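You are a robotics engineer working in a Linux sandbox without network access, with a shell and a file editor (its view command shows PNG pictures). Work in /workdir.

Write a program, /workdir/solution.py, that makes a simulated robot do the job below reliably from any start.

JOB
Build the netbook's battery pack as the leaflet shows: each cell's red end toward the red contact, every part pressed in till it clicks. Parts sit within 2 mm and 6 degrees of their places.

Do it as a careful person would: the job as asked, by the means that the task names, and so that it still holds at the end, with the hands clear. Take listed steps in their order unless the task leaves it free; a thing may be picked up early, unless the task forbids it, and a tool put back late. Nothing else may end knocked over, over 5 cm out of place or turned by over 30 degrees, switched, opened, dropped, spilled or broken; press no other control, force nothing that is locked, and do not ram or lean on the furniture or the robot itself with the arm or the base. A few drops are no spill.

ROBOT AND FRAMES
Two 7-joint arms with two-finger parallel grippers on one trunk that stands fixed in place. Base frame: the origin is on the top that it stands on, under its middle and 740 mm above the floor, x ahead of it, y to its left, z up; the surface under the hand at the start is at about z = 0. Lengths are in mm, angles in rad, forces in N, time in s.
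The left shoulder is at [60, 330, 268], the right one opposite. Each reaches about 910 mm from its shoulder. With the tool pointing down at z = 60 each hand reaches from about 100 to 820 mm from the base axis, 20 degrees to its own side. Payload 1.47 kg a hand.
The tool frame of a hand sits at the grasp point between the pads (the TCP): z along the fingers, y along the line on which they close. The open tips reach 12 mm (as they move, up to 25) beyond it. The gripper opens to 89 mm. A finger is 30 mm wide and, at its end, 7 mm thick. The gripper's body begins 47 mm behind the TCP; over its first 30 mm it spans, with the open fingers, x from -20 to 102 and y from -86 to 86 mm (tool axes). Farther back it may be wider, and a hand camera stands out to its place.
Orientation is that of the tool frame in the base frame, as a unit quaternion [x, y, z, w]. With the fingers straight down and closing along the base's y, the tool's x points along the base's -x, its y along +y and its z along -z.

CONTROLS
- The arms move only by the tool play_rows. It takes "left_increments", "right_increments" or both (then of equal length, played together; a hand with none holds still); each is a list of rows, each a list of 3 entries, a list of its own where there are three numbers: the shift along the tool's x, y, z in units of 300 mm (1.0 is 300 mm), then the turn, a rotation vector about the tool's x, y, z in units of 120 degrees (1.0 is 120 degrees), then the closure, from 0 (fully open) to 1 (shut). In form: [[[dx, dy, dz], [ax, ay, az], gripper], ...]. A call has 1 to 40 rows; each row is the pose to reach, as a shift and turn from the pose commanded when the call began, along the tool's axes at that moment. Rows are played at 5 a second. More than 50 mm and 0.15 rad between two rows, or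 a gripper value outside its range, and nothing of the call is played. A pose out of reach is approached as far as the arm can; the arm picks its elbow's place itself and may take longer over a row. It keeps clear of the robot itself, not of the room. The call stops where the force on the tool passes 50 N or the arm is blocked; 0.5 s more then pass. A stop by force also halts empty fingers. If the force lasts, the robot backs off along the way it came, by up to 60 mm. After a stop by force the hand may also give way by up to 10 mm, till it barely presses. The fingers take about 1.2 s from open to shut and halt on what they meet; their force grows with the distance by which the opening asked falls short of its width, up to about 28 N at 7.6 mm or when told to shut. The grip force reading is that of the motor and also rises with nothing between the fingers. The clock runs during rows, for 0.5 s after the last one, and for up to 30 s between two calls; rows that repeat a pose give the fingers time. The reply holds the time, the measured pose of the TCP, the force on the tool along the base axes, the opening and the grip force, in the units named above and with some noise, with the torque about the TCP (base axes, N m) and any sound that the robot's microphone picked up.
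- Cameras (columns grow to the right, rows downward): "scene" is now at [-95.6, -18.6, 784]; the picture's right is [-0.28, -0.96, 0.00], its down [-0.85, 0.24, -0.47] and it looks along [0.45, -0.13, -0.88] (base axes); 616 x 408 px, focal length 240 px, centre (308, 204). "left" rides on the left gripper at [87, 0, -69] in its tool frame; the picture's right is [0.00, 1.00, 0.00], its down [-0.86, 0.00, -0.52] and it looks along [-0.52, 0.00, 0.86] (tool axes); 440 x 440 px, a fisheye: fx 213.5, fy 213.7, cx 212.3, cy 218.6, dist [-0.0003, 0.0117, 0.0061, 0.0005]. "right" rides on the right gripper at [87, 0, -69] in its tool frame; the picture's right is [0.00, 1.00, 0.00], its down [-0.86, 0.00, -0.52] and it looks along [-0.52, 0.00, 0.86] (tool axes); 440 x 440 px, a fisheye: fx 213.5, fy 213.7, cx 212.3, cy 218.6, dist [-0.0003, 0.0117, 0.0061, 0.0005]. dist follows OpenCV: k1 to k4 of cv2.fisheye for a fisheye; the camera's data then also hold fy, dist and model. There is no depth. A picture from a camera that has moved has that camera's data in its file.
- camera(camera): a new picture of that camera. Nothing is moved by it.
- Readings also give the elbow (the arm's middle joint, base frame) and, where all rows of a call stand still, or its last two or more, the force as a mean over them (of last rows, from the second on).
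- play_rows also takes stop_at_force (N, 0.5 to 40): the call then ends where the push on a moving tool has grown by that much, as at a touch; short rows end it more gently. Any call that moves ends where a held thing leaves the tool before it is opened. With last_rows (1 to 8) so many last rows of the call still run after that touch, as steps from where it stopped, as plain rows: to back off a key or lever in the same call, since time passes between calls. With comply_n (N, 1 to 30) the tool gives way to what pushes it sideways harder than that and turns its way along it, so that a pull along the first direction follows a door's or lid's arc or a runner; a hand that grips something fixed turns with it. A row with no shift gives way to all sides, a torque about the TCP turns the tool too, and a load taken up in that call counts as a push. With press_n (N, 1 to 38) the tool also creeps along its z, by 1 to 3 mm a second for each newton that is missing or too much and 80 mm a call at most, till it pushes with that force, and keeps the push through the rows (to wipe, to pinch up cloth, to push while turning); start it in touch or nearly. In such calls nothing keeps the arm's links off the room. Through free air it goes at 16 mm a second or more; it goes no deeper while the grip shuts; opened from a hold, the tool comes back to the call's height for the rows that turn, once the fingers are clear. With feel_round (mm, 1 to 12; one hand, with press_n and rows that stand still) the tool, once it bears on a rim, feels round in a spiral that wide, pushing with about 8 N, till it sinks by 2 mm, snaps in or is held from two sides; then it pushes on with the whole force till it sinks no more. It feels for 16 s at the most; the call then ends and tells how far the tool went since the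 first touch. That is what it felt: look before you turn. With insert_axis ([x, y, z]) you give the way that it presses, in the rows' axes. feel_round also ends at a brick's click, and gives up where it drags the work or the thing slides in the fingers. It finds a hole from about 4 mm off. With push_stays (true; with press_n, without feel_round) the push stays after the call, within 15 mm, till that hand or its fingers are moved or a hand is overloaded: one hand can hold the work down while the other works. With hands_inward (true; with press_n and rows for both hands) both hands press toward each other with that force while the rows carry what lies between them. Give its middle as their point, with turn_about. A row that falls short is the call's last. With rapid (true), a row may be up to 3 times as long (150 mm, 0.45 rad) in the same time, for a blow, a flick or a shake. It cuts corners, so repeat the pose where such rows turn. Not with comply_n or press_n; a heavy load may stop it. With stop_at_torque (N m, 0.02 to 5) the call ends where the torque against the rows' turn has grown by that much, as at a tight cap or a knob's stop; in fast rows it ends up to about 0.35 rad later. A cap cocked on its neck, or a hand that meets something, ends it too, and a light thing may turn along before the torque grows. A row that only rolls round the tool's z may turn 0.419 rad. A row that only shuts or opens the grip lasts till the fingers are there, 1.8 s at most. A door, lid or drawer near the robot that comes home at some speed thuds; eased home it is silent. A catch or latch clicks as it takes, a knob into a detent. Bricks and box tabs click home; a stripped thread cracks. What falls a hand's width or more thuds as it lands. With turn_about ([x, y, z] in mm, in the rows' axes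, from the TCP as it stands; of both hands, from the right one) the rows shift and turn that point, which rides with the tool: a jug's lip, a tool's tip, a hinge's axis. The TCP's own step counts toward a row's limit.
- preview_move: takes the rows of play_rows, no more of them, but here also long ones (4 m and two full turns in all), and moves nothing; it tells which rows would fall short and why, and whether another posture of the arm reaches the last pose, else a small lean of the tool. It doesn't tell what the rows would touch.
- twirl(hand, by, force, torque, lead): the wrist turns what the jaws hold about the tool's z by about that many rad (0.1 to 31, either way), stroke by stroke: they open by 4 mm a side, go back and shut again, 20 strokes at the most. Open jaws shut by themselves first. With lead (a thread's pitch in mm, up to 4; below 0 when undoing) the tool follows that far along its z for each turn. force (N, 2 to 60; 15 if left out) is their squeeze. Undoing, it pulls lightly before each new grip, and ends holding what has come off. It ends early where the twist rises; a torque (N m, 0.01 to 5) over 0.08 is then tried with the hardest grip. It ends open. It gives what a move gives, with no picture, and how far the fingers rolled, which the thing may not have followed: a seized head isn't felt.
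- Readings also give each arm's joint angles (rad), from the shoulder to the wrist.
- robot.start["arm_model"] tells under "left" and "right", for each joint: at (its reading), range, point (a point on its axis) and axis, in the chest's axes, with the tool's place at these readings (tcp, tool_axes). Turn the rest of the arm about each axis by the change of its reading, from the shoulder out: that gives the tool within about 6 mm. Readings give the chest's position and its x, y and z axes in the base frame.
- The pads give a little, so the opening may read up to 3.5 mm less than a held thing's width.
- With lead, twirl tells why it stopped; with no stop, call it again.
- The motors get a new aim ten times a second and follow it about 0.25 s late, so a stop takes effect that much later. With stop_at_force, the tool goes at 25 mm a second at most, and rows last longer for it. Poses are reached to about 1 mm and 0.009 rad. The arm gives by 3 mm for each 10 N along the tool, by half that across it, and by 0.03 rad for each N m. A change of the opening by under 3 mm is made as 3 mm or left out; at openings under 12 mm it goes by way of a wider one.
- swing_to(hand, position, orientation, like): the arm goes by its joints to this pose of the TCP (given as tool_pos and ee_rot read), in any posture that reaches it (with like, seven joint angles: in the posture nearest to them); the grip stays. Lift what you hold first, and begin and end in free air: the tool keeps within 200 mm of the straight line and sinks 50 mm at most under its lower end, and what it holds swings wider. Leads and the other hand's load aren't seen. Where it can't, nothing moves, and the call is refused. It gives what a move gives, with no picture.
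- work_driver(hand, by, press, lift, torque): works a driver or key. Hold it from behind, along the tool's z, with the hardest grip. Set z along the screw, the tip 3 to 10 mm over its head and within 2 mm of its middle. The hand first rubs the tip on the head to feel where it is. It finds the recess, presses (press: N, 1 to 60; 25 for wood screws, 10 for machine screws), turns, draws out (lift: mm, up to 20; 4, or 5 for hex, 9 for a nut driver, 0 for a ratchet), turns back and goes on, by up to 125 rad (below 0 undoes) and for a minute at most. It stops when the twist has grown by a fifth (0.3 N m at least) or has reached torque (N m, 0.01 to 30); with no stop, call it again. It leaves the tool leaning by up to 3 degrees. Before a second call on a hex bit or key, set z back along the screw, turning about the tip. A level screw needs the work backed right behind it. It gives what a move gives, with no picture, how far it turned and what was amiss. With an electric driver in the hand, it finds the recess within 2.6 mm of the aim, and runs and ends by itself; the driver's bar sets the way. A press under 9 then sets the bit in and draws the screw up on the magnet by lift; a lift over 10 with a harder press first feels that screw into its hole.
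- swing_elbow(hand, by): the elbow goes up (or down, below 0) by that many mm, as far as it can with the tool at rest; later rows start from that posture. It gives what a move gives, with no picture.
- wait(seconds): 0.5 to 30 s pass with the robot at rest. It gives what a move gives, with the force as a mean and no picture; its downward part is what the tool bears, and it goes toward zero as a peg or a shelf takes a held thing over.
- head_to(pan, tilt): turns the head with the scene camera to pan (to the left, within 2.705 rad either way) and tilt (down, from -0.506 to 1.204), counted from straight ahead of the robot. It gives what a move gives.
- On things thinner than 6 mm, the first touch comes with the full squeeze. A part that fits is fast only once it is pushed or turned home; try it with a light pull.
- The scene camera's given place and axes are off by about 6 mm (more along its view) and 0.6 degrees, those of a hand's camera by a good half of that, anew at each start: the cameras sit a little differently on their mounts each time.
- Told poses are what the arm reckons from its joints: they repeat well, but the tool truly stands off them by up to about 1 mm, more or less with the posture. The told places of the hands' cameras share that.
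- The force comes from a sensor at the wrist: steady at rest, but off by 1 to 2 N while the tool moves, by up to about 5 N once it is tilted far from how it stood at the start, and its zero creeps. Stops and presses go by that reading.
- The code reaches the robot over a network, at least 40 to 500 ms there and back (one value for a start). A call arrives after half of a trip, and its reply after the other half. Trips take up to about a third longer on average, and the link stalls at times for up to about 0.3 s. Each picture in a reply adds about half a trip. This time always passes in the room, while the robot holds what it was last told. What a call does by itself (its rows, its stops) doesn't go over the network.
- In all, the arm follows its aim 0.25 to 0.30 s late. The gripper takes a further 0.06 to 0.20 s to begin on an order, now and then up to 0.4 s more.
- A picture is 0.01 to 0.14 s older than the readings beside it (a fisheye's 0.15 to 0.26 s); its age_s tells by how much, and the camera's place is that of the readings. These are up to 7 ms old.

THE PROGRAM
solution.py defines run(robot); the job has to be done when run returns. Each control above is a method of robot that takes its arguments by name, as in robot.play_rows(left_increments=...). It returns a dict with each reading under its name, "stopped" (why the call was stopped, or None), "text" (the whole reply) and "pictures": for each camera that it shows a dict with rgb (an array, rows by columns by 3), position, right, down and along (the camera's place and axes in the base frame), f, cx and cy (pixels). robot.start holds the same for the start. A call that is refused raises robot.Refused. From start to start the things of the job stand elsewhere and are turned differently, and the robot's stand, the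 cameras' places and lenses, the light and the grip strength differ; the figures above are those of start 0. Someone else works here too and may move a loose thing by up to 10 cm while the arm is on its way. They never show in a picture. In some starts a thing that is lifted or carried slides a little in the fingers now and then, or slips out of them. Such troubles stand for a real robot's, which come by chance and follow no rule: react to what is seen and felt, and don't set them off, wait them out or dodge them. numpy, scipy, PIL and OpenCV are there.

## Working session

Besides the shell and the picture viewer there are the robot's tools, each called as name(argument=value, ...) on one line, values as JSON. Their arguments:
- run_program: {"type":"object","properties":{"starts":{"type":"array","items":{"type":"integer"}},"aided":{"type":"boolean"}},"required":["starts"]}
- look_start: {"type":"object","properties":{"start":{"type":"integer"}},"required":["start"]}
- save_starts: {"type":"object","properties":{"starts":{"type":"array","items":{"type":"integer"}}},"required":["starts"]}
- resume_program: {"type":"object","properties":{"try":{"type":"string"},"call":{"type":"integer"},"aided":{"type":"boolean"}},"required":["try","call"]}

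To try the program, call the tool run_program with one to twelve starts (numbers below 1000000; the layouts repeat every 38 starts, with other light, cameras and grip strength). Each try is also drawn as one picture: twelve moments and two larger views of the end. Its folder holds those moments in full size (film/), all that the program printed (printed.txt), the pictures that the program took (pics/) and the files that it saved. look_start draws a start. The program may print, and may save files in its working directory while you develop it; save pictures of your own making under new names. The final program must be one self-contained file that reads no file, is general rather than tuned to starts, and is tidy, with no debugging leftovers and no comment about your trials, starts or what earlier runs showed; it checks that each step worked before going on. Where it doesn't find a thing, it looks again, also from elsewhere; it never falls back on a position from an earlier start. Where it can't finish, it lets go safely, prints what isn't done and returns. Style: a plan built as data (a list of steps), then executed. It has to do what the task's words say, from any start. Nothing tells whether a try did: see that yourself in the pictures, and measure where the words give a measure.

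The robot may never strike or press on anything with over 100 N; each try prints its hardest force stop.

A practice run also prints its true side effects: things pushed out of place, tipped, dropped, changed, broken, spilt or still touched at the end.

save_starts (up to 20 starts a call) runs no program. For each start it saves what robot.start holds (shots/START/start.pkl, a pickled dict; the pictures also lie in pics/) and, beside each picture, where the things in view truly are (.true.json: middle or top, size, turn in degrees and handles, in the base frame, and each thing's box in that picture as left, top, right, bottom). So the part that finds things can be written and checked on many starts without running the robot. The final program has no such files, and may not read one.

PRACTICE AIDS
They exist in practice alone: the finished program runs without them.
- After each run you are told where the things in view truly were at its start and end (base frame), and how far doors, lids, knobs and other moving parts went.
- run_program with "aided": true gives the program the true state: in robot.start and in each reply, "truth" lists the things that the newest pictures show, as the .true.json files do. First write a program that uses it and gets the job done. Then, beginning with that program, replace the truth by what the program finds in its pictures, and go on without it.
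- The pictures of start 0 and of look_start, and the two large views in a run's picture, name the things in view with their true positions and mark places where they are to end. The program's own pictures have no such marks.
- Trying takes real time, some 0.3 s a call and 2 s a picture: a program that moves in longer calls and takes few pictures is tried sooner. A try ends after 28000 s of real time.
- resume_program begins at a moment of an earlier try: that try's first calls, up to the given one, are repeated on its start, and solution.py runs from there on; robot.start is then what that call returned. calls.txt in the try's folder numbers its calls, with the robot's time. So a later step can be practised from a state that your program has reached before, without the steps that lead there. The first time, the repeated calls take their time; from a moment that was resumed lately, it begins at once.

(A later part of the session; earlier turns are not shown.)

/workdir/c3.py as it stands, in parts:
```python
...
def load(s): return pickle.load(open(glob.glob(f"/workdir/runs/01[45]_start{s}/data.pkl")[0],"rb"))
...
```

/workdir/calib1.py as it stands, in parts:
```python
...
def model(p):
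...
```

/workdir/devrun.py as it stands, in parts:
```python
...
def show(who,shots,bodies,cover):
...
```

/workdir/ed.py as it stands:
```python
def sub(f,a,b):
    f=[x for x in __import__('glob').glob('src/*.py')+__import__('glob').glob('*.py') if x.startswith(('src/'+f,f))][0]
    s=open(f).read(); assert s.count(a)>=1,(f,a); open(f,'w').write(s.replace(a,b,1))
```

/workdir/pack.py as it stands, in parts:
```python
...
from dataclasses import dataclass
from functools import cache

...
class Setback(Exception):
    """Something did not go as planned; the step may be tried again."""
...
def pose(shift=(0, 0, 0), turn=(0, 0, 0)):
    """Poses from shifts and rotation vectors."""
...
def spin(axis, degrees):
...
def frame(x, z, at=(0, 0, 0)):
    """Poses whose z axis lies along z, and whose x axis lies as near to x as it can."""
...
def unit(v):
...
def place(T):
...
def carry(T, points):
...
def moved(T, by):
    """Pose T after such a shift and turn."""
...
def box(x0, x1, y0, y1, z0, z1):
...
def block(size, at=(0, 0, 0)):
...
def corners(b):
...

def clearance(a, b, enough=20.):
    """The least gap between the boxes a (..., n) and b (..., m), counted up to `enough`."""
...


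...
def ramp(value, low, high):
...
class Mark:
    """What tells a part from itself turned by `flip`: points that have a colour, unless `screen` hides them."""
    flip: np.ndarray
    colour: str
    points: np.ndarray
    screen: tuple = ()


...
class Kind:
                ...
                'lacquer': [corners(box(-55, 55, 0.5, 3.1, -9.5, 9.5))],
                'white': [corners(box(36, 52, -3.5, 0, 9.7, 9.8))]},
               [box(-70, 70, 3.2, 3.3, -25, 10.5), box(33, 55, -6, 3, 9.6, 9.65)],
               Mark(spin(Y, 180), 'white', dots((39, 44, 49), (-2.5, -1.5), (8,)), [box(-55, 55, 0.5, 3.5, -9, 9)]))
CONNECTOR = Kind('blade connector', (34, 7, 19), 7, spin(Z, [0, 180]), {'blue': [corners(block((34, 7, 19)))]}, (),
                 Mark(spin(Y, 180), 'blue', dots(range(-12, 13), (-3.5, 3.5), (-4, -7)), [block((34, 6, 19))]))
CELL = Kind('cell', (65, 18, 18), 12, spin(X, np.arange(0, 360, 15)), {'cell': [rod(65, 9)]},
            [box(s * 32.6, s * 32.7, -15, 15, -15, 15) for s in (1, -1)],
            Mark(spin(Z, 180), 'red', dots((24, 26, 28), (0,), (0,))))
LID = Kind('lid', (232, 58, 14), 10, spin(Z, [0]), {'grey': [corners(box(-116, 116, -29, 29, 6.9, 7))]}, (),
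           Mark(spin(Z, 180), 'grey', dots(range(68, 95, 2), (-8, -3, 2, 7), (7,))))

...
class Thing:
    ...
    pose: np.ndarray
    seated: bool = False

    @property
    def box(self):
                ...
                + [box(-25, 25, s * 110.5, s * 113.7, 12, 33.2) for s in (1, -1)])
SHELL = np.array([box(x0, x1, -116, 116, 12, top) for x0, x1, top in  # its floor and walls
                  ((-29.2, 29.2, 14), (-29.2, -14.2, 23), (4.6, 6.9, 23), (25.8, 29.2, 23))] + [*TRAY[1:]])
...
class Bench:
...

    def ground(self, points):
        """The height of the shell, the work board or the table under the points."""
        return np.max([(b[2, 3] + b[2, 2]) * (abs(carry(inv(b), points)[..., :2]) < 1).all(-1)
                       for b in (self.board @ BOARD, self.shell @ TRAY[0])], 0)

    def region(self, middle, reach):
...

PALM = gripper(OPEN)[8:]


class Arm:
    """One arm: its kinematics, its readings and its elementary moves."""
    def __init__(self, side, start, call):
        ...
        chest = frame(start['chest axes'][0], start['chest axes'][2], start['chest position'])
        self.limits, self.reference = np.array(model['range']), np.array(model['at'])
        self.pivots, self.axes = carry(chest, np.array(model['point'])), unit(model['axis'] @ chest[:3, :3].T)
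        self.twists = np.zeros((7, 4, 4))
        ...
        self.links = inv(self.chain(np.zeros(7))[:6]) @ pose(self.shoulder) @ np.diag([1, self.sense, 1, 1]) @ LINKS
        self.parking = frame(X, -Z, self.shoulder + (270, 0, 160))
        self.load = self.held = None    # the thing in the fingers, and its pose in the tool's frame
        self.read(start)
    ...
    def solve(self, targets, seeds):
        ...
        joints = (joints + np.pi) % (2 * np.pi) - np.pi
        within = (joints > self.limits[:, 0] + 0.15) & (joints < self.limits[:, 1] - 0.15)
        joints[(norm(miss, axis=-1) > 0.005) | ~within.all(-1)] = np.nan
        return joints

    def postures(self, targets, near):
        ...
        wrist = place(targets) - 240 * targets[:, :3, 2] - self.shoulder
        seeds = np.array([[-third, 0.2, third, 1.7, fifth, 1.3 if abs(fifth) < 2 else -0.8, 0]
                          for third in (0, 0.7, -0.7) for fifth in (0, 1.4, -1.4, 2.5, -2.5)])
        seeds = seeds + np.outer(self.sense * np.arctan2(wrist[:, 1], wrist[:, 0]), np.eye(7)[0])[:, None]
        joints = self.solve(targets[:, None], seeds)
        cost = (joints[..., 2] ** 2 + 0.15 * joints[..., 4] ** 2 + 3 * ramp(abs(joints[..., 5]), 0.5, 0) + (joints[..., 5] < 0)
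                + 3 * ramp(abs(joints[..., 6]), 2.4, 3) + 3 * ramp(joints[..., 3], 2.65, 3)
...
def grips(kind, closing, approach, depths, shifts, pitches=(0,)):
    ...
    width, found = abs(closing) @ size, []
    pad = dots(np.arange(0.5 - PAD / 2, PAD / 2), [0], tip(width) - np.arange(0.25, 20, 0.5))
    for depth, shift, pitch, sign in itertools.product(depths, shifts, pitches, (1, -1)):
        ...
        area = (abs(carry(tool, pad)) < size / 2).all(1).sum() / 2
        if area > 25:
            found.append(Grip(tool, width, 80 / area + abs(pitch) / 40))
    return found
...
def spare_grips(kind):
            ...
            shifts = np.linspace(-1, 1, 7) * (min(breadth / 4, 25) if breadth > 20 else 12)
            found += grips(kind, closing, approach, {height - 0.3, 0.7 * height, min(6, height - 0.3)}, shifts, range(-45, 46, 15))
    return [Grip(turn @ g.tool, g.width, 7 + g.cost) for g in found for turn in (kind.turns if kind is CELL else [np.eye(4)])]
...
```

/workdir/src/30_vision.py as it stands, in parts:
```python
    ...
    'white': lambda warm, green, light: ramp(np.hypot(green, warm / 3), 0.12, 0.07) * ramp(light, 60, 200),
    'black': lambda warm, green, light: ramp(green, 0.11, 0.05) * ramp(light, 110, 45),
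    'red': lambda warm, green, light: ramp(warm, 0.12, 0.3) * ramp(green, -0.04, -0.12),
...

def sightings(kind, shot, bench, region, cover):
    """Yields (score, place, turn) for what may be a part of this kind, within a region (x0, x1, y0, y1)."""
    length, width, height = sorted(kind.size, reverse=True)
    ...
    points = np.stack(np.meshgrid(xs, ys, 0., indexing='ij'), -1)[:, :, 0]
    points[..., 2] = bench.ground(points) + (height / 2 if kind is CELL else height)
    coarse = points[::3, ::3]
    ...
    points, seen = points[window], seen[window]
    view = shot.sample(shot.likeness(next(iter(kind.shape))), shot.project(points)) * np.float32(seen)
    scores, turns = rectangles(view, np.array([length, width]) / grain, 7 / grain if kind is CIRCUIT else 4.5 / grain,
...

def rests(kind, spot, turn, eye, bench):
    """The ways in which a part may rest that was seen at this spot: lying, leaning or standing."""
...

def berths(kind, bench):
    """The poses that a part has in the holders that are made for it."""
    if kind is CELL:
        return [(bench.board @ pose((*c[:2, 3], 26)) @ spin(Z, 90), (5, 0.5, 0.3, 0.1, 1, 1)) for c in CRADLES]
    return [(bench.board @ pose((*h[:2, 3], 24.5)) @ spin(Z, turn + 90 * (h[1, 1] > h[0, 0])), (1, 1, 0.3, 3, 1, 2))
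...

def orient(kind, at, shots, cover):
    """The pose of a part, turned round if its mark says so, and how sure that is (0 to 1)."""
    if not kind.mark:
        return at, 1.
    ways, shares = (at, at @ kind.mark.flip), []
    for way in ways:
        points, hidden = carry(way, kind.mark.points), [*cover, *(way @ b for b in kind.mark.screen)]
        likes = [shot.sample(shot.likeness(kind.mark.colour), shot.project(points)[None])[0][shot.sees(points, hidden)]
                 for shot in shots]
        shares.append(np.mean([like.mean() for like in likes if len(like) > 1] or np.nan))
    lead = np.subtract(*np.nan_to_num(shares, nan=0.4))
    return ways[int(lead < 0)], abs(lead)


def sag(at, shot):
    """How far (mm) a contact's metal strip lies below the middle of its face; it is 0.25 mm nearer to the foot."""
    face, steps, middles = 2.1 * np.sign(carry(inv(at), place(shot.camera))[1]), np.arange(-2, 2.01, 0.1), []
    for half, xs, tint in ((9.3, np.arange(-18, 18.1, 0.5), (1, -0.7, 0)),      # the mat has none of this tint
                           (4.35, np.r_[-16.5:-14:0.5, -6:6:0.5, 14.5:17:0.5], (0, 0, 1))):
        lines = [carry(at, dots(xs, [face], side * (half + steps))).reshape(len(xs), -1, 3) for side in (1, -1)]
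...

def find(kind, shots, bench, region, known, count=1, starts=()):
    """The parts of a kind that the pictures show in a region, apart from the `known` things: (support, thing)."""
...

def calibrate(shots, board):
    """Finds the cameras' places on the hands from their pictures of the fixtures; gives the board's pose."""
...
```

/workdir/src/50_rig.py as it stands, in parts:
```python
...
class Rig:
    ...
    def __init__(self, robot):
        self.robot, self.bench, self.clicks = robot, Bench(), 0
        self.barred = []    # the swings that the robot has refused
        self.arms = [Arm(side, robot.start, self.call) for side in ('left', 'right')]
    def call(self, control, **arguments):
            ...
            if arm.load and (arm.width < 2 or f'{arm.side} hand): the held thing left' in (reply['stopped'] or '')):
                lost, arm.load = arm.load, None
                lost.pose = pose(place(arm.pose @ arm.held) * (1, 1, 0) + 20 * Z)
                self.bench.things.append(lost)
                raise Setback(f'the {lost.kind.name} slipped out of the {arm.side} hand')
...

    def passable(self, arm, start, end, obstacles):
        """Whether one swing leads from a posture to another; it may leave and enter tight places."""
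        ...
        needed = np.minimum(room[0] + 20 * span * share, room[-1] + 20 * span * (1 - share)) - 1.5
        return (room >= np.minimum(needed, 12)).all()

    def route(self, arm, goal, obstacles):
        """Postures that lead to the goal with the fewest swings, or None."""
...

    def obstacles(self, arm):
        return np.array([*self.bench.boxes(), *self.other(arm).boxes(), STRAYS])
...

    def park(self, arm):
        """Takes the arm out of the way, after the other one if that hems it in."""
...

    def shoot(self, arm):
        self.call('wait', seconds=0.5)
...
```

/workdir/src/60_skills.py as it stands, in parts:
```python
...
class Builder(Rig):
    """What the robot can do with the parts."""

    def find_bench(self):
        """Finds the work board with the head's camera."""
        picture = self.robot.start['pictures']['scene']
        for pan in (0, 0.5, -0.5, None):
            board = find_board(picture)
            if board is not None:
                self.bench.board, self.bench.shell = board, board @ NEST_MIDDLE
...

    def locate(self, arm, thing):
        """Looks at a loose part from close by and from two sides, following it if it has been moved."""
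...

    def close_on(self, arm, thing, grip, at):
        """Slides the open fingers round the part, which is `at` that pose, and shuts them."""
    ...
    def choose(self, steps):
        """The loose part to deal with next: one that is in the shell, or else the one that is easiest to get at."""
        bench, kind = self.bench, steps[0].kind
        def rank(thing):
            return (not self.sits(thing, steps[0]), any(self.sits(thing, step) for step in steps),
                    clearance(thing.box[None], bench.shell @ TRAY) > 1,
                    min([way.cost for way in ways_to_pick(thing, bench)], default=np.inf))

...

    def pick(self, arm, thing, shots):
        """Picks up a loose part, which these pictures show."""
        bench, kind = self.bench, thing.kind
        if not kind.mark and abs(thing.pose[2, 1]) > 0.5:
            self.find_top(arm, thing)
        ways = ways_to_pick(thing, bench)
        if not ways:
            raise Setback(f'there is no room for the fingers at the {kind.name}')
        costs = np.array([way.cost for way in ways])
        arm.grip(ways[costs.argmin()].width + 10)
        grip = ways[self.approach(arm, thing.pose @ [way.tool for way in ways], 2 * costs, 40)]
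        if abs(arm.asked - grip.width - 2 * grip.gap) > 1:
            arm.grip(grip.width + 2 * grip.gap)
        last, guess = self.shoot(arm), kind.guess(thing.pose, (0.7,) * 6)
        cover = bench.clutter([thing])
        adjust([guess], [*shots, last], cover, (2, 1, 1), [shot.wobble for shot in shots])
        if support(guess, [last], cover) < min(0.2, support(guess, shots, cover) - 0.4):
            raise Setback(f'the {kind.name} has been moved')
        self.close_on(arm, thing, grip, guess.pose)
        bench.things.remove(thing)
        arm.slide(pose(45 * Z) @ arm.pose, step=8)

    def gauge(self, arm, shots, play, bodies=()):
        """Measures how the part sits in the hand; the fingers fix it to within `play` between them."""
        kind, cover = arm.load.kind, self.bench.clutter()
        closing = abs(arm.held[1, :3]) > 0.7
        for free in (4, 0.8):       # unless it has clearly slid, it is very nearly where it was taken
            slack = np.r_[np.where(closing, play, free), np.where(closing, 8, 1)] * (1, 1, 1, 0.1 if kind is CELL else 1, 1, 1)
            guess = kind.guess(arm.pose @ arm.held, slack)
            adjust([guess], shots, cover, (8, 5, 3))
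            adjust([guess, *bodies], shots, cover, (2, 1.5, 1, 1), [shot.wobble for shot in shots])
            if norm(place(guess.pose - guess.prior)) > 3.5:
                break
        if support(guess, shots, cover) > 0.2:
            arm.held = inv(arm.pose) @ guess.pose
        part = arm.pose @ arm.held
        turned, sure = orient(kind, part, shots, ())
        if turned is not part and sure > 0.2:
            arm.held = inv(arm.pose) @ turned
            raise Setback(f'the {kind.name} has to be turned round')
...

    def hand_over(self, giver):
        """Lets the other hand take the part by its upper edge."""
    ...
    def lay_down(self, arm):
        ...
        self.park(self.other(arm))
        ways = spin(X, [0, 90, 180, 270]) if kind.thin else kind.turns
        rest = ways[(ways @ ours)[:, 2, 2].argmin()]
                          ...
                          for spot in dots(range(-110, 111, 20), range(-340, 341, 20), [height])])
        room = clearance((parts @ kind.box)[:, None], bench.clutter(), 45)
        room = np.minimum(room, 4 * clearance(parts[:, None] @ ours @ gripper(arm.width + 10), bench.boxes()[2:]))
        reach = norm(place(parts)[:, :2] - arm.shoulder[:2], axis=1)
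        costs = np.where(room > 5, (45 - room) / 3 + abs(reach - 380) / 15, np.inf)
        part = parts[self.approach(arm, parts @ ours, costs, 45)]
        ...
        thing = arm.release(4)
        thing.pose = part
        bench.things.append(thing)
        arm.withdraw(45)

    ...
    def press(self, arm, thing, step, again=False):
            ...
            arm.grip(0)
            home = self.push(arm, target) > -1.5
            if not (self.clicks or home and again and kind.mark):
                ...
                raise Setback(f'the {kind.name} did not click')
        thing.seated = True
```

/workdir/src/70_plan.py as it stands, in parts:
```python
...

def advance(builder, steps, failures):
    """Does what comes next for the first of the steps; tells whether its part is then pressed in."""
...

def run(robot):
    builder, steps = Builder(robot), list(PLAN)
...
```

```bash
cd /workdir && cp -r src src_v026 && export OMP_NUM_THREADS=1 OPENBLAS_NUM_THREADS=1 && cat > /tmp/p.py <<'E'
import sys; sys.path.insert(0,'/workdir')
import pickle
from pack import *
D=pickle.load(open('/workdir/runs/027_start94/data.pkl','rb'))
ims=[]
for at,s in D:
    s.maps={}
    c=s.project(place(at)[None])[0]; d=norm(place(s.camera-at)); r=215*70/d
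    M=np.array([[200/r,0,200-c[0]*200/r],[0,200/r,200-c[1]*200/r]])
    ims.append(cv2.warpAffine(np.clip(s.rgb,0,255).astype(np.uint8),M,(400,400),flags=cv2.INTER_CUBIC))
    print(carry(inv(at),place(s.camera)).round())
cv2.imwrite('/tmp/a.png',np.hstack(ims)[...,::-1])
E
python3 /tmp/p.py; cat vd.py | head -30; grep -h "find " runs/026_start*/log.txt | awk '{k=$4; for(i=4;i<=7;i++) if($i ~ /^0\.[0-9][0-9]$/){print k, $i; break}}' | sort | awk '{a[$1]=a[$1]" "$2} END{for(k in a){n=split(a[k],v," "); print k,n,v[1],v[int(n*.05)+1],v[int(n*.25)+1],v[int(n/2)],v[n]}}'
```

```text
[ -28. -102.  120.]
[ -4. -40. 129.]
[ -3. -97.  93.]
[  1. -89. 276.]
"vision dev helpers"
from pack import *
import glob,pickle

CAMERA = frame(Y, (-0.52, 0, 0.86), (87, 0, -69))
np.set_printoptions(suppress=True,linewidth=200,precision=2)
def toldcam(p):
    M=np.array([p['right'],p['down'],p['along']],float).T; u,_,v=np.linalg.svd(M); T=pose(p['position']); T[:3,:3]=u@v; return T
def mk(d,bytool=True):
    mounts={s:Guess(np.eye(4),(2.5,2.5,6,.35,.35,.35)) for s in('left','right')}; shots=[]
    for s in d['shots']:
        sh=Shot(s['picture'],s['pose']@CAMERA if bytool else toldcam(s['picture']),mounts[s['side']],s['cover']); sh.tag=s['tag']; sh.side=s['side']; sh.raw=s; shots.append(sh)
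    return mounts,shots
def overlay(sh,bodies,cover=(),k=3,centre=None,r=None,reach=1.5,size=None,base=None):
    if centre is None: o=np.zeros(2); W=sh.rgb.shape[1]*k; H=sh.rgb.shape[0]*k
    else:
        c=sh.project(np.array(centre,float)); o=c-r; k=size/(2*r); W=H=size
    M=np.array([[k,0,-o[0]*k],[0,k,-o[1]*k]],float)
    src=np.clip(sh.rgb*1.2,0,255).astype(np.uint8) if base is None else np.dstack([np.uint8(255*sh.likeness(base))]*3)
    im=cv2.warpAffine(src,M,(W,H),flags=cv2.INTER_CUBIC)
    for b,col in ((b,c) for b in bodies for c in b.shape):
        P,N=sh.outline(b,col,cover)
        if len(P)<3: continue
        miss,clear,grain=sh.edges(col,P,N,reach)
        for p,q,c in zip((sh.project(P)-o)*k,(sh.project(P+N*miss[:,None])-o)*k,clear):
            if c>.3: cv2.line(im,tuple(np.int32(p*16)),tuple(np.int32(q*16)),(255,0,255),1,cv2.LINE_AA,4)
            cv2.circle(im,tuple(np.int32(p*16)),12,(0,255,255) if c>.3 else (255,60,0),-1,cv2.LINE_AA,4)
    return im
protection 60 0.22 0.23 0.34 0.53 0.82
cell 423 0.28 0.66 0.74 0.77 0.88
red 55 0.24 0.45 0.68 0.72 0.81
lid 69 0.67 0.68 0.73 0.83 0.89
yellow 139 0.28 0.37 0.45 0.52 0.77
blade 45 0.38 0.38 0.42 0.44 0.62
black 71 0.23 0.25 0.39 0.55 0.75
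```

View /tmp/a.png

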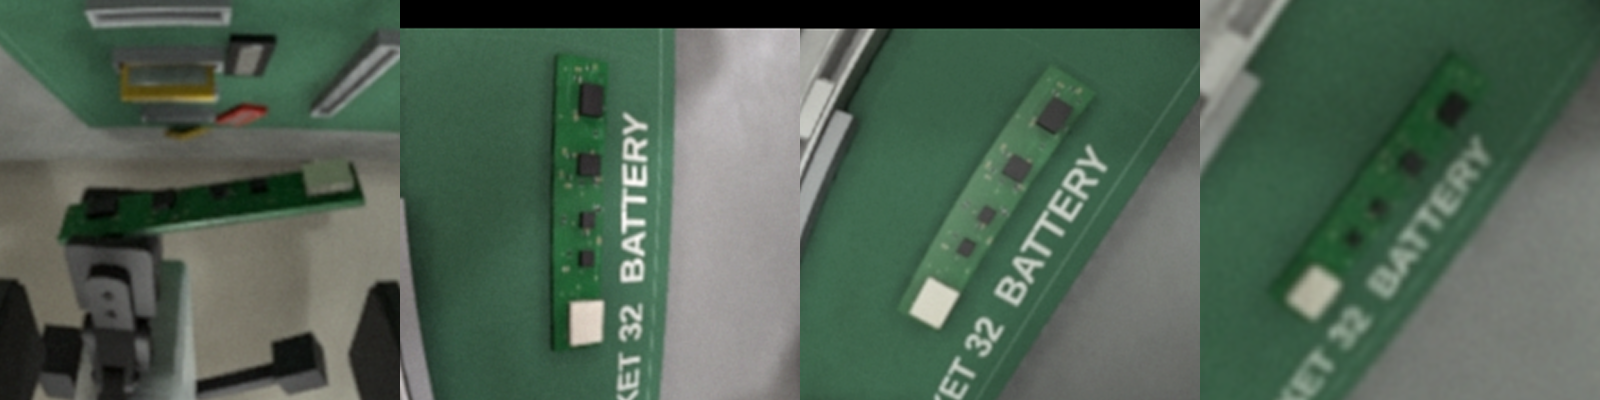

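```bash
cd /workdir && cat > /tmp/e.py <<'E'
import sys; sys.path.insert(0,'/workdir')
from ed import sub
# ---------------- things
sub('20','''    """What tells a part from itself turned by `flip`: points that have a colour, unless `screen` hides them."""
    flip: np.ndarray
    colour: str
    points: np.ndarray
    screen: tuple = ()
''','''    """What tells a part from itself turned by one of the `flips`: points that have a colour, and others that lack it."""
    flips: np.ndarray
    colour: str
    points: np.ndarray
    screen: tuple = ()      # boxes of the part that can hide the points
    foil: np.ndarray = None
''')
sub('20','''                'white': [corners(box(36, 52, -3.5, 0, 9.7, 9.8))]},
               [box(-70, 70, 3.2, 3.3, -25, 10.5), box(33, 55, -6, 3, 9.6, 9.65)],
               Mark(spin(Y, 180), 'white', dots((39, 44, 49), (-2.5, -1.5), (8,)), [box(-55, 55, 0.5, 3.5, -9, 9)]))''',
'''                'white': [corners(box(36, 52, -3.5, 0.5, -2, 9))]},
               [box(-70, 70, 3.2, 3.3, -25, 10.5)],
               Mark(spin(np.array([Z, X, Y]), 180), 'light', dots((40, 44, 48), (-3.6,), (1, 3.5, 6)),
                    [box(-55, 55, 0.6, 3.5, -30, 30), box(34, 54, -3.5, 0.6, -4, 11)], dots((27, 29, 31), (0.4,), (-3, 0, 3))))''')
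sub('20',"Mark(spin(Y, 180), 'blue'","Mark(spin(Y, [180]), 'blue'")
sub('20',"Mark(spin(Z, 180), 'red'","Mark(spin(Z, [180]), 'red'")
sub('20',"Mark(spin(Z, 180), 'grey'","Mark(spin(Z, [180]), 'grey'")
sub('20','''    seated: bool = False
''','''    seated: bool = False
    doubtful: bool = False      # it is not known which way round it is
''')
sub('20','''    def ground(self, points):
        """The height of the shell, the work board or the table under the points."""
        return np.max([(b[2, 3] + b[2, 2]) * (abs(carry(inv(b), points)[..., :2]) < 1).all(-1)
                       for b in (self.board @ BOARD, self.shell @ TRAY[0])], 0)
''','''    def ground(self, points, things=()):
        """The height of what is under the points: one of the things, the shell, the work board or the table."""
        return np.max([(b[2, 3] + abs(b[2, :3]).sum()) * (abs(carry(inv(b), points * (1, 1, 0) + b[2, 3] * Z)) < 1).all(-1)
                       for b in (self.board @ BOARD, self.shell @ TRAY[0], *(thing.box for thing in things))], 0)
''')
# ---------------- vision
sub('30','''    'black': lambda''','''    'light': lambda warm, green, light: np.log(light),
    'black': lambda''')
sub('30','''def sightings(kind, shot, bench, region, cover):
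    """Yields (score, place, turn) for what may be a part of this kind, within a region (x0, x1, y0, y1)."""''',
'''def sightings(kind, colour, shot, ground, region, cover):
    """Yields (score, place, turn) for what may be a part of this kind, within a region (x0, x1, y0, y1)."""''')
sub('30','''    points[..., 2] = bench.ground(points) + (height / 2 if kind is CELL else height)''','''    points[..., 2] = ground(points) + (height / 2 if kind is CELL else height)''')
sub('30','shot.likeness(next(iter(kind.shape)))','shot.likeness(colour)')
s=open('src/30_vision.py').read()
a=s.index('def rests('); b=s.index('def berths(')
s=s[:a]+'''def rests(kind, spot, turn, eye, ground):
    """The ways in which a part may rest that was seen at this spot: lying, standing or leaning."""
    lying, height = spin(X, 90) if kind.thin else np.eye(4), min(kind.size)
    ways = [(lying, ground + height / 2, (5, 0.3, 5, 0.7, 10, 0.7) if kind.thin else (5, 5, 0.3, 0.7, 0.7, 10))]
    if kind.thin:
        ways.append((np.eye(4), ground + kind.size[2] / 2, (5, 5, 0.3, 0.7, 0.7, 10)))
    leans = [*spin(X, [0] if kind is CELL else [0, 35, -35]), *spin(Y, np.array([900, -900]) / kind.size[0])]
    ways += [(lean @ lying, (ground + BOARD_TOP + height) / 2 + rise, (5, 5, 5, 0.1 if kind is CELL else 20, 20, 20))
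             for rise in (0, 9) for lean in leans]
    return [(pose(eye + (spot - eye) * (z - eye[2]) / (spot[2] - eye[2])) @ spin(Z, turn) @ way, slack) for way, z, slack in ways]


'''+s[b:]
a=s.index('def orient('); b=s.index('def sag(')
s=s[:a]+'''def orient(kind, at, shots, cover):
    """The pose of a part, turned round if its mark says so, and how sure that is (0 to 1)."""
    mark = kind.mark
    if not mark:
        return at, 0.

    def share(way, shot, points):
        points = carry(way, points)
        seen = shot.sees(points, [*cover, *(way @ b for b in mark.screen)])
        return shot.sample(shot.likeness(mark.colour), shot.project(points)[None])[0][seen].mean() if seen.sum() > 1 else np.nan

    ways, shares = [at, *at @ mark.flips], []
    for way in ways:
        likes = [share(way, shot, mark.points) - (0 if mark.foil is None else share(way, shot, mark.foil)) for shot in shots]
        shares.append(np.mean([like for like in likes if not np.isnan(like)] or 0.4))
    return ways[np.argmax(shares)], np.ptp(np.sort(shares)[-2:])


'''+s[b:]
a=s.index('def find(kind'); b=s.index('def calibrate(')
s=s[:a]+'''def fit(kind, start, slack, shots, bench, cover):
    """A part fitted to the pictures from a rough pose, and how well they bear it out."""
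    views = [s for s in shots if unit(place(s.camera - start))[2] > 0.55 and s.sees(place(start)[None])[0]]
    views = sorted(views, key=lambda s: norm(place(s.camera - start)))[:4]
    cover = cover[norm(place(cover - start), axis=1) < 250]
    guess = kind.guess(orient(kind, start, views, cover)[0], slack)
    adjust([guess], views, cover, (6, 4, 3, 2, 1))
    thing, score = Thing(kind, orient(kind, guess.pose, views, cover)[0]), support(guess, views, cover)
    if max(slack[:3]) > 4:      # unless it is in a berth, it should rest on something and not be inside it
        gaps = np.array([clearance(thing.box[None], under, 5) for under in (*(bench.board @ ROOM[:2])[:, None], cover)])
        score *= 1 - 0.3 * ramp(gaps.min(), -1.5, -5)
        if min(slack[:3]) > 1:
            score *= 0.95 - 0.04 * np.sort(abs(gaps))[:2].sum()
    return score, thing


def find(kind, shots, bench, region, known, count=1, starts=(), seats=()):
    """The parts of a kind that the pictures show in a region, apart from the `known` things: (support, thing)."""
    cover = bench.clutter([t for t in bench.things if t not in known])
    tall = [*bench.furniture()[2:], *(t.box for t in known)]
    if kind is LID and not any(t.seated for t in known):    # the empty shell looks like the lid
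        tall.append(bench.shell @ block((60, 234, 110)))
    ground = partial(bench.ground, things=[t for t in known if t.kind is not kind])
    colours = list(kind.shape)[:2 if kind is CIRCUIT else 1]
    seen = [(*s, shot) for shot in shots for colour in colours for s in sightings(kind, colour, shot, ground, region, tall)]
    tries = [[(start, (5, 5, 5, 0.1 if kind is CELL else 10, 10, 10))] for start in starts]
    tries += [[(seat @ pose(Z), (1.5, 1, 1.5, 0.1 if kind is CELL else 3, 2, 1))] for seat in seats]
    tries += [[b] for b in berths(kind, bench) if (np.reshape(region, (2, 2)) - b[0][:2, 3:]).prod(1).max() < 0]
    spots = []
    for _, spot, turn, shot in sorted(seen, key=lambda s: -s[0]):
        if len(spots) < 2 * count + 2 and all(norm(spot - other) > 8 for other in spots):
            spots.append(spot)
            tries.append(rests(kind, spot, turn, place(shot.camera), ground(spot)))
    found = []
    for ways in tries:
        for number, (start, slack) in enumerate(ways):
            if number > 1 and len(distinct([f for f in found if f[0] > 0.6], known)) >= count:
                break
            found.append(fit(kind, start, slack, shots, bench, cover))
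    return distinct([f for f in found if f[0] > 0.2], known)[:count]


def distinct(found, known):
    """Those of the (support, thing) pairs that overlap neither a better one nor a known thing, the best first."""
    best = []
    for score, thing in sorted(found, key=lambda f: -f[0]):
        if all(clearance(thing.box[None], other.box[None]) > -3 for other in [*known, *(b[1] for b in best)]):
            best.append((score, thing))
    return best


'''+s[b:]
s=s.replace("spin(Z, 90), (5, 0.5, 0.3, 0.1, 1, 1))","spin(Z, 90), (4, 0.5, 0.3, 0.1, 1, 1))")
open('src/30_vision.py','w').write(s)
sub('10','from functools import cache','from functools import cache, partial')
# ---------------- arm
sub('40','''PALM = gripper(OPEN)[8:]
''','''PALM = gripper(OPEN)[8:]
PARKED = np.array([0, -0.6, 0, 2.0, 0, 1.8, 0])     # joint angles at which an arm is out of the way,
RAISED = np.array([0, -0.6, 0, 1.0, 0, 1.6, 0])     # and at which it leaves room on its own side too
''')
sub('40','''        self.limits, self.reference = np.array(model['range']), np.array(model['at'])
''','''        self.limits, self.reference = np.array(model['range']) + (0.15, -0.15), np.array(model['at'])
        self.limits[0], self.limits[5, 0] = (-1.9, 1.9), 0.3    # clear of the pole, and with the wrist bent one way
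''')
sub('40','''        self.parking = frame(X, -Z, self.shoulder + (270, 0, 160))
''','')
sub('40','''        within = (joints > self.limits[:, 0] + 0.15) & (joints < self.limits[:, 1] - 0.15)
        joints[(norm(miss, axis=-1) > 0.005) | ~within.all(-1)] = np.nan
        return joints
''','''        joints[(norm(miss, axis=-1) > 0.005) | ~self.allows(joints)] = np.nan
        return joints

    def allows(self, joints):
        return ((joints > self.limits[:, 0]) & (joints < self.limits[:, 1])).all(-1)
''')
sub('40','''        seeds = np.array([[-third, 0.2, third, 1.7, fifth, 1.3 if abs(fifth) < 2 else -0.8, 0]
                          for third in (0, 0.7, -0.7) for fifth in (0, 1.4, -1.4, 2.5, -2.5)])''',
'''        seeds = np.array([[-third, 0.2, third, 1.7, fifth, 1.3, 0]
                          for third in (0, 0.6, -0.6, 1.2, -1.2) for fifth in (0, 1.4, -1.4)])''')
sub('40',"3 * ramp(abs(joints[..., 5]), 0.5, 0) + (joints[..., 5] < 0)","2 * ramp(joints[..., 5], 0.6, 0.3)")
# ---------------- grips
sub('45',"tip(width) - np.arange(0.25, 20, 0.5)","tip(width) - np.arange(1.25, 20, 0.5)")
sub('45',"if area > 25:\n            found.append(Grip(tool, width, 80 / area","if area > 18:\n            found.append(Grip(tool, width, 60 / area")
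sub('45','''            found += grips(kind, closing, approach, {height - 0.3, 0.7 * height, min(6, height - 0.3)}, shifts, range(-45, 46, 15))''',
'''            depths = {height - 0.3, 0.7 * height, min(12 if kind is CELL else 6, height - 0.3)}
            found += grips(kind, closing, approach, depths, shifts, range(-45, 46, 15))''')
# ---------------- rig
sub('50','''        self.robot, self.bench, self.clicks = robot, Bench(), 0
''','''        self.robot, self.bench, self.dice = robot, Bench(), np.random.default_rng(0)
        self.clicks = 0     # heard since the part in question was picked up
''')
sub('50','''                lost, arm.load = arm.load, None
                lost.pose = pose(place(arm.pose @ arm.held) * (1, 1, 0) + 20 * Z)
''','''                lost, part, arm.load = arm.load, arm.pose @ arm.held, None
                lost.pose = frame(part[:3, 0], Z, (*part[:2, 3], self.bench.ground(place(part)) + lost.kind.size[2] / 2))
''')
s=open('src/50_rig.py').read()
a=s.index('    def route('); b=s.index('    def obstacles(')
s=s[:a]+'''    def route(self, arm, goal, obstacles, detours=0):
        """Postures that lead to the goal with the fewest swings, or None; so many random `detours` are tried as well."""
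        ends = np.array([arm.joints, goal])
        stops = [s for lift in ((0, 0, 70), (-40, 0, 150), (0, 0, 280))
                 for s in arm.solve(pose(lift) @ arm.tcp(ends), ends)]
        stops += [*arm.solve(arm.tcp(ends) @ pose(-110 * Z), ends), *np.c_[ends[::-1, 0], ends[:, 1:]], PARKED]
        stops += [start + lift for start in (arm.joints, ends.mean(0), goal)
                  for lift in ((0, -0.3, 0, -0.1, 0, 0, 0), (0, -0.6, 0, -0.5, 0, 0, 0))] + arm.trail[:-7:-1]
        stops += [*arm.joints + self.dice.normal(size=(detours, 7)) * np.linspace(0.1, 0.6, detours)[:, None]]
        margin = 4 if detours else 12
        stops = [s for s in stops if arm.allows(s) and self.room(arm, s, arm.hand(), obstacles) > margin - 3]
        routes = [[arm.joints]]
        for route in routes:
            if self.passable(arm, route[-1], goal, obstacles, margin):
                return route[1:] + [goal]
            ways = [self.passable(arm, route[-1], stop, obstacles, margin) for stop in stops]
            routes += [route + [stop] for stop, way in zip(stops, ways) if way]
            stops = [stop for stop, way in zip(stops, ways) if not way]
        return None

    def travel(self, arm, joints, target, obstacles, detours=0):
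        """Swings to a posture, if there is a way that the robot accepts."""
        for _ in range(5):
            route = self.route(arm, joints, obstacles, detours)
            if not route:
                break
            for stop in route:
                swing = np.r_[arm.joints, stop]
                with suppress(Refusal):
                    arm.swing(stop, target if stop is joints else arm.tcp(stop))
                    if stop is joints:
                        return True
                if abs(arm.joints - stop).max() > 0.3:
                    self.barred.append(swing)
                    break
        return False

'''+s[b:]
a=s.index('    def park('); b=s.index('    def shoot(')
s=s[:a]+'''    def park(self, arm, posture=PARKED):
        """Takes the arm out of the way, after the other one if that hems it in."""
        def parked(one):
            return (min(abs(one.joints - posture).max(), abs(one.joints - RAISED).max()) < 0.2
                    or any(self.travel(one, posture, one.tcp(posture), self.obstacles(one), detours) for detours in (0, 60)))

        if not (parked(arm) or parked(self.other(arm)) and parked(arm)):
            raise Setback(f'the {arm.side} arm cannot make way')

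'''+s[b:]
s=s.replace("def passable(self, arm, start, end, obstacles):","def passable(self, arm, start, end, obstacles, margin):").replace("np.minimum(needed, 12)","np.minimum(needed, margin)")
s=s.replace("# the swings that the robot has refused","# the swings that the robot has refused, or made in its own way")
open('src/50_rig.py','w').write(s)
E
python3 /tmp/e.py && grep -n "STRAYS" src/*.py | head
```

```text
src/20_things.py:95:STRAYS = box(-900, 900, -900, 900, 0, 32)     # where a thing may lie that someone has moved
src/50_rig.py:108:        return np.array([*self.bench.boxes(), *self.other(arm).boxes(), STRAYS])
src/60_skills.py:186:            around = np.array([*bench.boxes(), *giver.body(joints, giver.hand()), STRAYS])
```

```bash
cd /workdir && cat > /tmp/e.py <<'E'
import sys; sys.path.insert(0,'/workdir')
from ed import sub
sub('10','''def clearance(''','''def bottom(b):
    return b[..., 2, 3] - abs(b[..., 2, :3]).sum(-1)


def top(b):
    return b[..., 2, 3] + abs(b[..., 2, :3]).sum(-1)


def clearance(''')
sub('20','(b[2, 3] + abs(b[2, :3]).sum()) * (abs','top(b) * (abs')
sub('20','''SHELL = np.array([box(x0, x1, -116, 116, 12, top) for x0, x1, top in ''','''SHELL = np.array([box(x0, x1, -116, 116, 12, z1) for x0, x1, z1 in ''')
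sub('50','''                swing = np.r_[arm.joints, stop]
                with suppress(Refusal):
                    arm.swing(stop, target if stop is joints else arm.tcp(stop))
                    if stop is joints:
                        return True
                if abs(arm.joints - stop).max() > 0.3:
                    self.barred.append(swing)
                    break
''','''                swing = np.r_[arm.joints, stop]
                with suppress(Refusal):
                    arm.swing(stop, target if stop is joints else arm.tcp(stop))
                    if stop is joints:
                        return True
                    if abs(arm.joints - stop).max() < 0.3:
                        continue
                self.barred.append(swing)
                break
''')
s=open('src/45_grips.py').read()
s+='''

def ways_to_push(thing, bench):
    """Yields (pose, shift, cost) for the pushes with which the shut fingers can move a part away from what hems it in."""
    around, floor = bench.boxes([thing]), bottom(thing.box)
    heading = frame(thing.pose[:3, 0], Z, (*thing.pose[:2, 3], floor + tip(0)))
    for aim, angle, yaw in itertools.product((0, 0.45, -0.45), range(0, 360, 30), (0, 90)):
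        way = (heading @ spin(Z, angle))[:3, 0]
        for rise in (1.5, 4, 10):
            path = (pose(np.outer(range(-140, 30, 2), way)) @ heading @ pose((aim * thing.kind.size[0], 0, rise))
                    @ spin(Z, angle + yaw) @ frame(X, -Z))
            start = (clearance(path[:, None] @ gripper(0)[:4], thing.box[None], 3) < 2).argmax() - 1
            if start >= 0 and clearance(path[start:start + 14, None] @ gripper(0), around, 1).min() > 0.5:
                room = clearance(pose([20 * way]) @ thing.box, around[top(around) > floor + 2])
                yield from ((path[start] @ turn, 25 * way, (rise - room) / 2) for turn in spin(Z, [0, 180]))
                break


def resting_pose(kind, grip):
    """The pose over the ground in which a part is best let go: a thin one flat, or else leaning so that it falls flat."""
    ways = spin(X, np.arange(0, 360, 45)) if kind.thin else kind.turns
    height = np.full(len(ways), 9.) if kind is CELL else -bottom(ways @ kind.box)
    fall = np.maximum(-bottom(ways[:, None] @ grip.boxes()).min(1) - height - 2, 0)
    best = ((ways @ grip.tool)[:, 2, 2] + fall / 10 + kind.thin * abs(ways[:, 2, 2]) ** 3).argmin()
    return pose((height + fall)[best] * Z) @ ways[best]
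'''
open('src/45_grips.py','w').write(s)

s=open('src/60_skills.py').read()
def between(a,b,new):
    global s
    i=s.index(a); j=s.index(b,i); s=s[:i]+new+s[j:]
s=s.replace('''    """What the robot can do with the parts."""
''','''    """What the robot can do with the parts."""

    setbacks = 0    # with the part in question

    def whim(self, count):
        """Costs that grow with the setbacks and vary by chance, so that what has failed is not simply done again."""
        return self.dice.normal(size=count) * np.clip(self.setbacks - 1, 0, 6) / 2
''')
between('    def locate(','    def close_on(','''    def locate(self, arm, thing, seats):
        """Looks at a loose part from close by and from two sides, following it if it has been moved."""
        bench, kind = self.bench, thing.kind
        self.park(self.other(arm), RAISED if arm.sign * thing.pose[1, 3] < -120 else PARKED)
        for _ in range(3):
            shots, spot, slant = [], place(thing.pose), self.whim(3)

            def liking(way):
                return (12 * abs(way[:, 2] - 0.87) + 4 * kind.thin * ramp(abs(way @ thing.pose[:3, 1]), 0.5, 0) + way @ slant
                        + sum(8 * ramp(way @ unit(place(s.camera) - spot), 0.6, 1) for s in shots))

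            for _ in range(2):
                shots.append(self.look(arm, corners(thing.box), liking, bench.boxes([thing]),
                                       (190, 230) if kind is LID else (135, 160, 200)))
            found = find(kind, shots, bench, bench.region(spot, 120), [t for t in bench.things if t is not thing],
                         starts=[thing.pose], seats=[seat for seat in seats if norm(place(seat) - spot) < 70])
            if not found:
                break
            at = found[0][1].pose
            thing.pose = at if kind.mark or at[:3, 2] @ thing.pose[:3, 2] > 0 else at @ spin(Y, 180)
            if norm(place(at) - spot) < 20:
                return shots
        bench.things.remove(thing)
        raise Setback(f'the {kind.name} is no longer where it was')

    def find_top(self, arm, thing):
        """Tries to tell a contact's top from its foot, as upside down it does not click; it has to lie flat on the mat."""
        bench, sags = self.bench, []
        if abs(thing.pose[2, 1]) < 0.99 or abs(thing.pose[2, 3] - BOARD_TOP - 2.5) > 2:
            return False
        for lean in (0, 0.2, -0.2):
            shot = self.look(arm, corners(thing.box), lambda way: abs(way @ thing.pose[:3, ::2] - (lean, 0)) @ (8, 30),
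                             bench.boxes([thing]), (95, 110, 125, 150))
            guess = thing.kind.guess(thing.pose, (1, 0.1, 1, 0.1, 1, 0.1))
            adjust([guess], [shot], bench.clutter([thing]), (2, 1))
            sags.append(sag(guess.pose, shot))
            if abs(sum(sags)) > 0.16:
                thing.pose = thing.pose @ spin(Y, 180 * (sum(sags) < 0))
                return True
        return False

''')
between('    def pick(','    def gauge(','''    def pick(self, arm, thing, shots):
        """Picks up a loose part, which these pictures show."""
        bench, kind, cover = self.bench, thing.kind, self.bench.clutter([thing])
        if kind.mark:
            thing.doubtful = kind is CIRCUIT and orient(kind, thing.pose, shots, cover)[1] < 0.25
        else:
            thing.doubtful = not self.find_top(arm, thing)
        ways = ways_to_pick(thing, bench)
        if not ways:
            raise Setback(f'there is no room for the fingers at the {kind.name}')
        costs = np.array([way.cost for way in ways]) + self.whim(len(ways))
        arm.grip(ways[costs.argmin()].width + 10)
        grip = ways[self.approach(arm, thing.pose @ [way.tool for way in ways], 2 * costs, 40)]
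        if abs(arm.asked - grip.width - 2 * grip.gap) > 1:
            arm.grip(grip.width + 2 * grip.gap)
        last, guess = self.shoot(arm), kind.guess(thing.pose, (0.7,) * 6)
        adjust([guess], [*shots, last], cover, (2, 1, 1), [shot.wobble for shot in shots])
        if support(guess, [last], cover) < min(0.2, support(guess, shots, cover) - 0.4):
            raise Setback(f'the {kind.name} has been moved')
        self.close_on(arm, thing, grip, guess.pose)
        bench.things.remove(thing)
        self.clicks = 0
        arm.slide(pose(45 * Z) @ arm.pose, step=8)

    def nudge(self, arm, thing):
        """Pushes a loose part aside with the shut fingers, to where they have more room to grip it."""
        pushes = list(ways_to_push(thing, self.bench))
        if not pushes:
            raise Setback(f'the fingers cannot get at the {thing.kind.name}')
        starts, shifts, costs = (np.array(column) for column in zip(*pushes))
        arm.grip(0)
        best = self.approach(arm, starts, costs + self.whim(len(costs)), 40)
        arm.settle(pose(20 * Z) @ starts[best])
        arm.slide(starts[best], step=5, stop_at_force=4)
        arm.slide(pose(shifts[best]) @ arm.pose, step=4, stop_at_force=6)
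        thing.pose = pose(place(arm.pose - starts[best]) * (0.8, 0.8, 0)) @ thing.pose
        arm.slide(pose(40 * Z - shifts[best] / 4) @ arm.pose, step=8)

''')
s=s.replace('''    def hand_over(self, giver):''','''    def inspect(self, arm):
        """Shows the protection board's free face to the other hand's camera, to see at which end its plug is."""
        watcher, thing = self.other(arm), arm.load
        self.park(watcher)
        self.present(arm)
        part = arm.pose @ arm.held
        shot = self.look(watcher, corners(part @ thing.kind.box), lambda way: -12 * way @ part[:3, 1] * np.sign(arm.held[2, 1]),
                         np.concatenate([self.bench.boxes(), arm.boxes()[:-1]]), (135, 160, 200))
        part, sure = orient(thing.kind, part, [shot], ())
        if sure < 0.25:
            raise Setback(f'the plug of the {thing.kind.name} is not to be seen')
        arm.held, thing.doubtful = inv(arm.pose) @ part, False

    def hand_over(self, giver):''')
between('        ways = spin(X, [0, 90, 180, 270])','        room = clearance((parts','''        rest = resting_pose(kind, arm.grasp())
        parts = np.array([bench.board @ pose(spot) @ spin(Z, yaw) @ rest for yaw in range(0, 360, 45)
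                          for spot in dots(range(-110, 111, 20), range(-340, 341, 20), [BOARD_TOP])])
''')
s=s.replace("costs = np.where(room > 5, (45 - room) / 3 + abs(reach - 380) / 15, np.inf)","costs = np.where(room > 5, (45 - room) / 3 + abs(reach - 380) / 15 + self.whim(len(room)), np.inf)")
s=s.replace('''        thing.pose = part
        bench.things.append(thing)
        arm.withdraw(45)''','''        thing.pose, thing.doubtful = part, True
        bench.things.append(thing)
        arm.withdraw(45)''')
s=s.replace('''                    clearance(thing.box[None], bench.shell @ TRAY) > 1,
''','''                    not thing.doubtful, clearance(thing.box[None], bench.shell @ TRAY) > 1,
''')
s=s.replace('"""The loose part to deal with next: one that is in the shell, or else the one that is easiest to get at."""','"""The loose part to deal with next: one that has gone astray, or else the one that is easiest to get at."""')
s=s.replace("home = self.push(arm, target) > -1.5","home = -1.5 < self.push(arm, target) < 3")
s=s.replace("        thing.seated = True","        thing.seated, self.clicks, self.setbacks = True, 0, 0")
open('src/60_skills.py','w').write(s)
sub('50','''                lost, part, arm.load = arm.load, arm.pose @ arm.held, None
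''','''                lost, part, arm.load = arm.load, arm.pose @ arm.held, None
                lost.doubtful = True
''')
sub('20',"# it is not known which way round it is","# it is not known for certain how it lies")

s=open('src/70_plan.py').read()
between('def advance(','def run(','''def fetch(builder, steps, failures):
    """Gets hold of a part for the first of the steps; one that has fallen into its place is pressed in, which is told."""
    step, bench = steps[0], builder.bench
    seats, loose = [bench.shell @ s.seat for s in steps if s.kind is step.kind], bench.loose(step.kind)
    if not loose or failures and len(loose) < len(seats) or failures % 4 == 3:
        builder.take_stock([s.kind for s in steps])
    thing = builder.choose(steps)
    arm = builder.handier(thing)[failures // 2 % 2]
    shots = builder.locate(arm, thing, seats)
    if builder.sits(thing, step):
        thing.pose = bench.shell @ step.seat
        builder.press(arm, thing, step, again=True)
    elif any(builder.sits(thing, later) for later in steps):
        raise Setback(f'the {step.kind.name} has fallen into the place of a later one')
    elif failures % 5 == 4 or not ways_to_pick(thing, bench):
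        builder.nudge(arm, thing)
    else:
        builder.pick(arm, thing, shots)
    return thing.seated


def advance(builder, steps, failures):
    """Does what comes next for the first of the steps; tells whether its part is then pressed in."""
    step, arm = steps[0], next((arm for arm in builder.arms if arm.load), None)
    if not arm:
        return fetch(builder, steps, failures)
    if failures < 3 and not arm.load.doubtful and builder.can_seat(arm, step):
        builder.press(arm, builder.insert(arm, step), step)
        return True
    if failures < 3 and not arm.load.doubtful and builder.can_pass(arm):
        builder.hand_over(arm)
    elif failures < 3 and step.kind is CIRCUIT and abs(arm.held[2, 1]) > 0.5 and builder.can_pass(arm):
        builder.inspect(arm)
    else:
        builder.lay_down(arm)
    return False


def carry_out(builder, steps):
    """Does the first of the steps, trying again after setbacks; tells whether it is done."""
    failures = 0    # in a row
    for _ in range(30):
        try:
            if advance(builder, steps, failures):
                return True
            failures = 0
        except Setback as setback:
            print(f'{steps[0].name}: {setback}')
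            failures, builder.setbacks = failures + 1, builder.setbacks + 1
            with suppress(Setback):
                builder.back_off()
                for arm in builder.arms if failures > 1 else ():
                    builder.park(arm)
    return False


''')
open('src/70_plan.py','w').write(s)
E
python3 /tmp/e.py && ./build.sh && cat s10.py | head -40; cat fake.py | head -40; tail -12 lg.py
```

```text
from s9 import *
def mid(p,ch,thr,wid,pol):
    g=-gaussian_filter1d(p@ch,2,order=1,axis=1)*20*(abs(steps)<wid)
    if pol: g=g*np.sign(g.sum())
    k=np.maximum(g-thr*g.max(1,keepdims=True),0)+1e-9
    z=k@steps/k.sum(1); return (z[0]-z[1])/2,g.max(1).min()
for a in(.6,.7,.8):
  for wid in(1.2,1.8):
   for thr in(.1,.3):
    o=''
    for col in('bla','red','yel'):
        A=np.array([(mid(s,B,thr,wid,1)[0]-mid(b,R-a*G,thr,wid,1)[0]) for n,_,_,b,s in PR if n[:3]==col]); o+=f' | {col} {A.mean():.2f} sd{A.std():.2f} min{A.min():5.2f}'
    print(a,wid,thr,o)
for n,st,j,b,s in PR:
    if n[:3]=='bla': m,c=mid(b,R-.7*G,.3,1.8,1); print(f'{st}.{j}:{mid(s,B,.3,1.8,1)[0]-m:.2f}({c:.0f})',end=' ')
"kinematic stand-in for the robot"
import pickle,numpy as np
from pack import *
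CAMERA = frame(Y, (-0.52, 0, 0.86), (87, 0, -69))
class Fake:
    class Refused(Exception): pass
    def __init__(s,k):
        s.start=pickle.load(open(f'/workdir/shots/{k}/start.pkl','rb')); s.A={n:Arm(n,s.start,None) for n in('left','right')}; s.t=0
    def rep(s,**k):
        r=dict(stopped=None,text='',time_s=s.t,pictures={},**k)
        for n,a in s.A.items():
            r[n+'_tool_pos']=place(a.pose); r[n+'_ee_rot']=Rotation.from_matrix(a.pose[:3,:3]).as_quat(); r[n+'_joint angles']=a.joints
            r[n+'_ft_force']=r[n+'_wrist_torque']=np.zeros(3); r[n+'_width']=a.width
        return r
    def swing_to(s,hand,position,orientation,like):
        a=s.A[hand]; s.t+=1+2*abs(a.joints-like).max(); a.joints=np.array(like); a.pose=pose(position,Rotation.from_quat(orientation).as_rotvec()); return s.rep()
    def wait(s,seconds): s.t+=seconds; return s.rep()
    def play_rows(s,**k):
        for n,a in s.A.items():
            rows=k.get(n+'_increments')
            if rows:
                a.pose=a.pose@pose(np.array(rows[-1][0])*300,np.array(rows[-1][1])*radians(120)); a.width=89*(1-rows[-1][2]); j=a.solve(a.pose,a.joints)
                if np.isnan(j).any(): print('FAKE: rows out of reach')
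                else: a.joints=j
                s.t+=.5+.2*len(rows)
        return s.rep()
    def camera(s,camera):
        C=s.A[camera].pose@CAMERA; p=dict(s.start['pictures'][camera]); p.update(position=place(C),right=C[:3,0],down=C[:3,1],along=C[:3,2])
        return dict(stopped=None,text='',pictures={camera:p})
def picmap(run):
    ps=sorted((os.path.basename(f)[:-4] for f in glob.glob(run+'/pics/*.png') if not os.path.basename(f).startswith('000')),key=lambda x:int(x.split('_')[0]))
    cs=[int(l.split()[0]) for l in open(run+'/calls.txt') if l.rstrip().endswith('camera')]
    return dict(zip(cs,ps))
def widths(run):
    w={'l':88.9,'r':88.9}; out={0:dict(w)}
    for l in open(run+'/log.txt'):
        m=re.match(r'#(\d+) \d+s +(rows|swing) ([lr]) .* w([\d.]+)',l)
        if m: w[m[3]]=float(m[4]); out[int(m[1])]=dict(w)
    return lambda n,side: out[max([k for k in out if k<=n])][side[0]]
def states(run): return sorted(glob.glob(run+'/state*.pkl'),key=lambda f:int(re.findall(r'state(\d+)',f)[0]))
def state(run,n=None): return pickle.load(open(states(run)[2] if n is None else [f for f in states(run) if int(re.findall(r'state(\d+)',f)[0])<=n][-1],'rb'))
```

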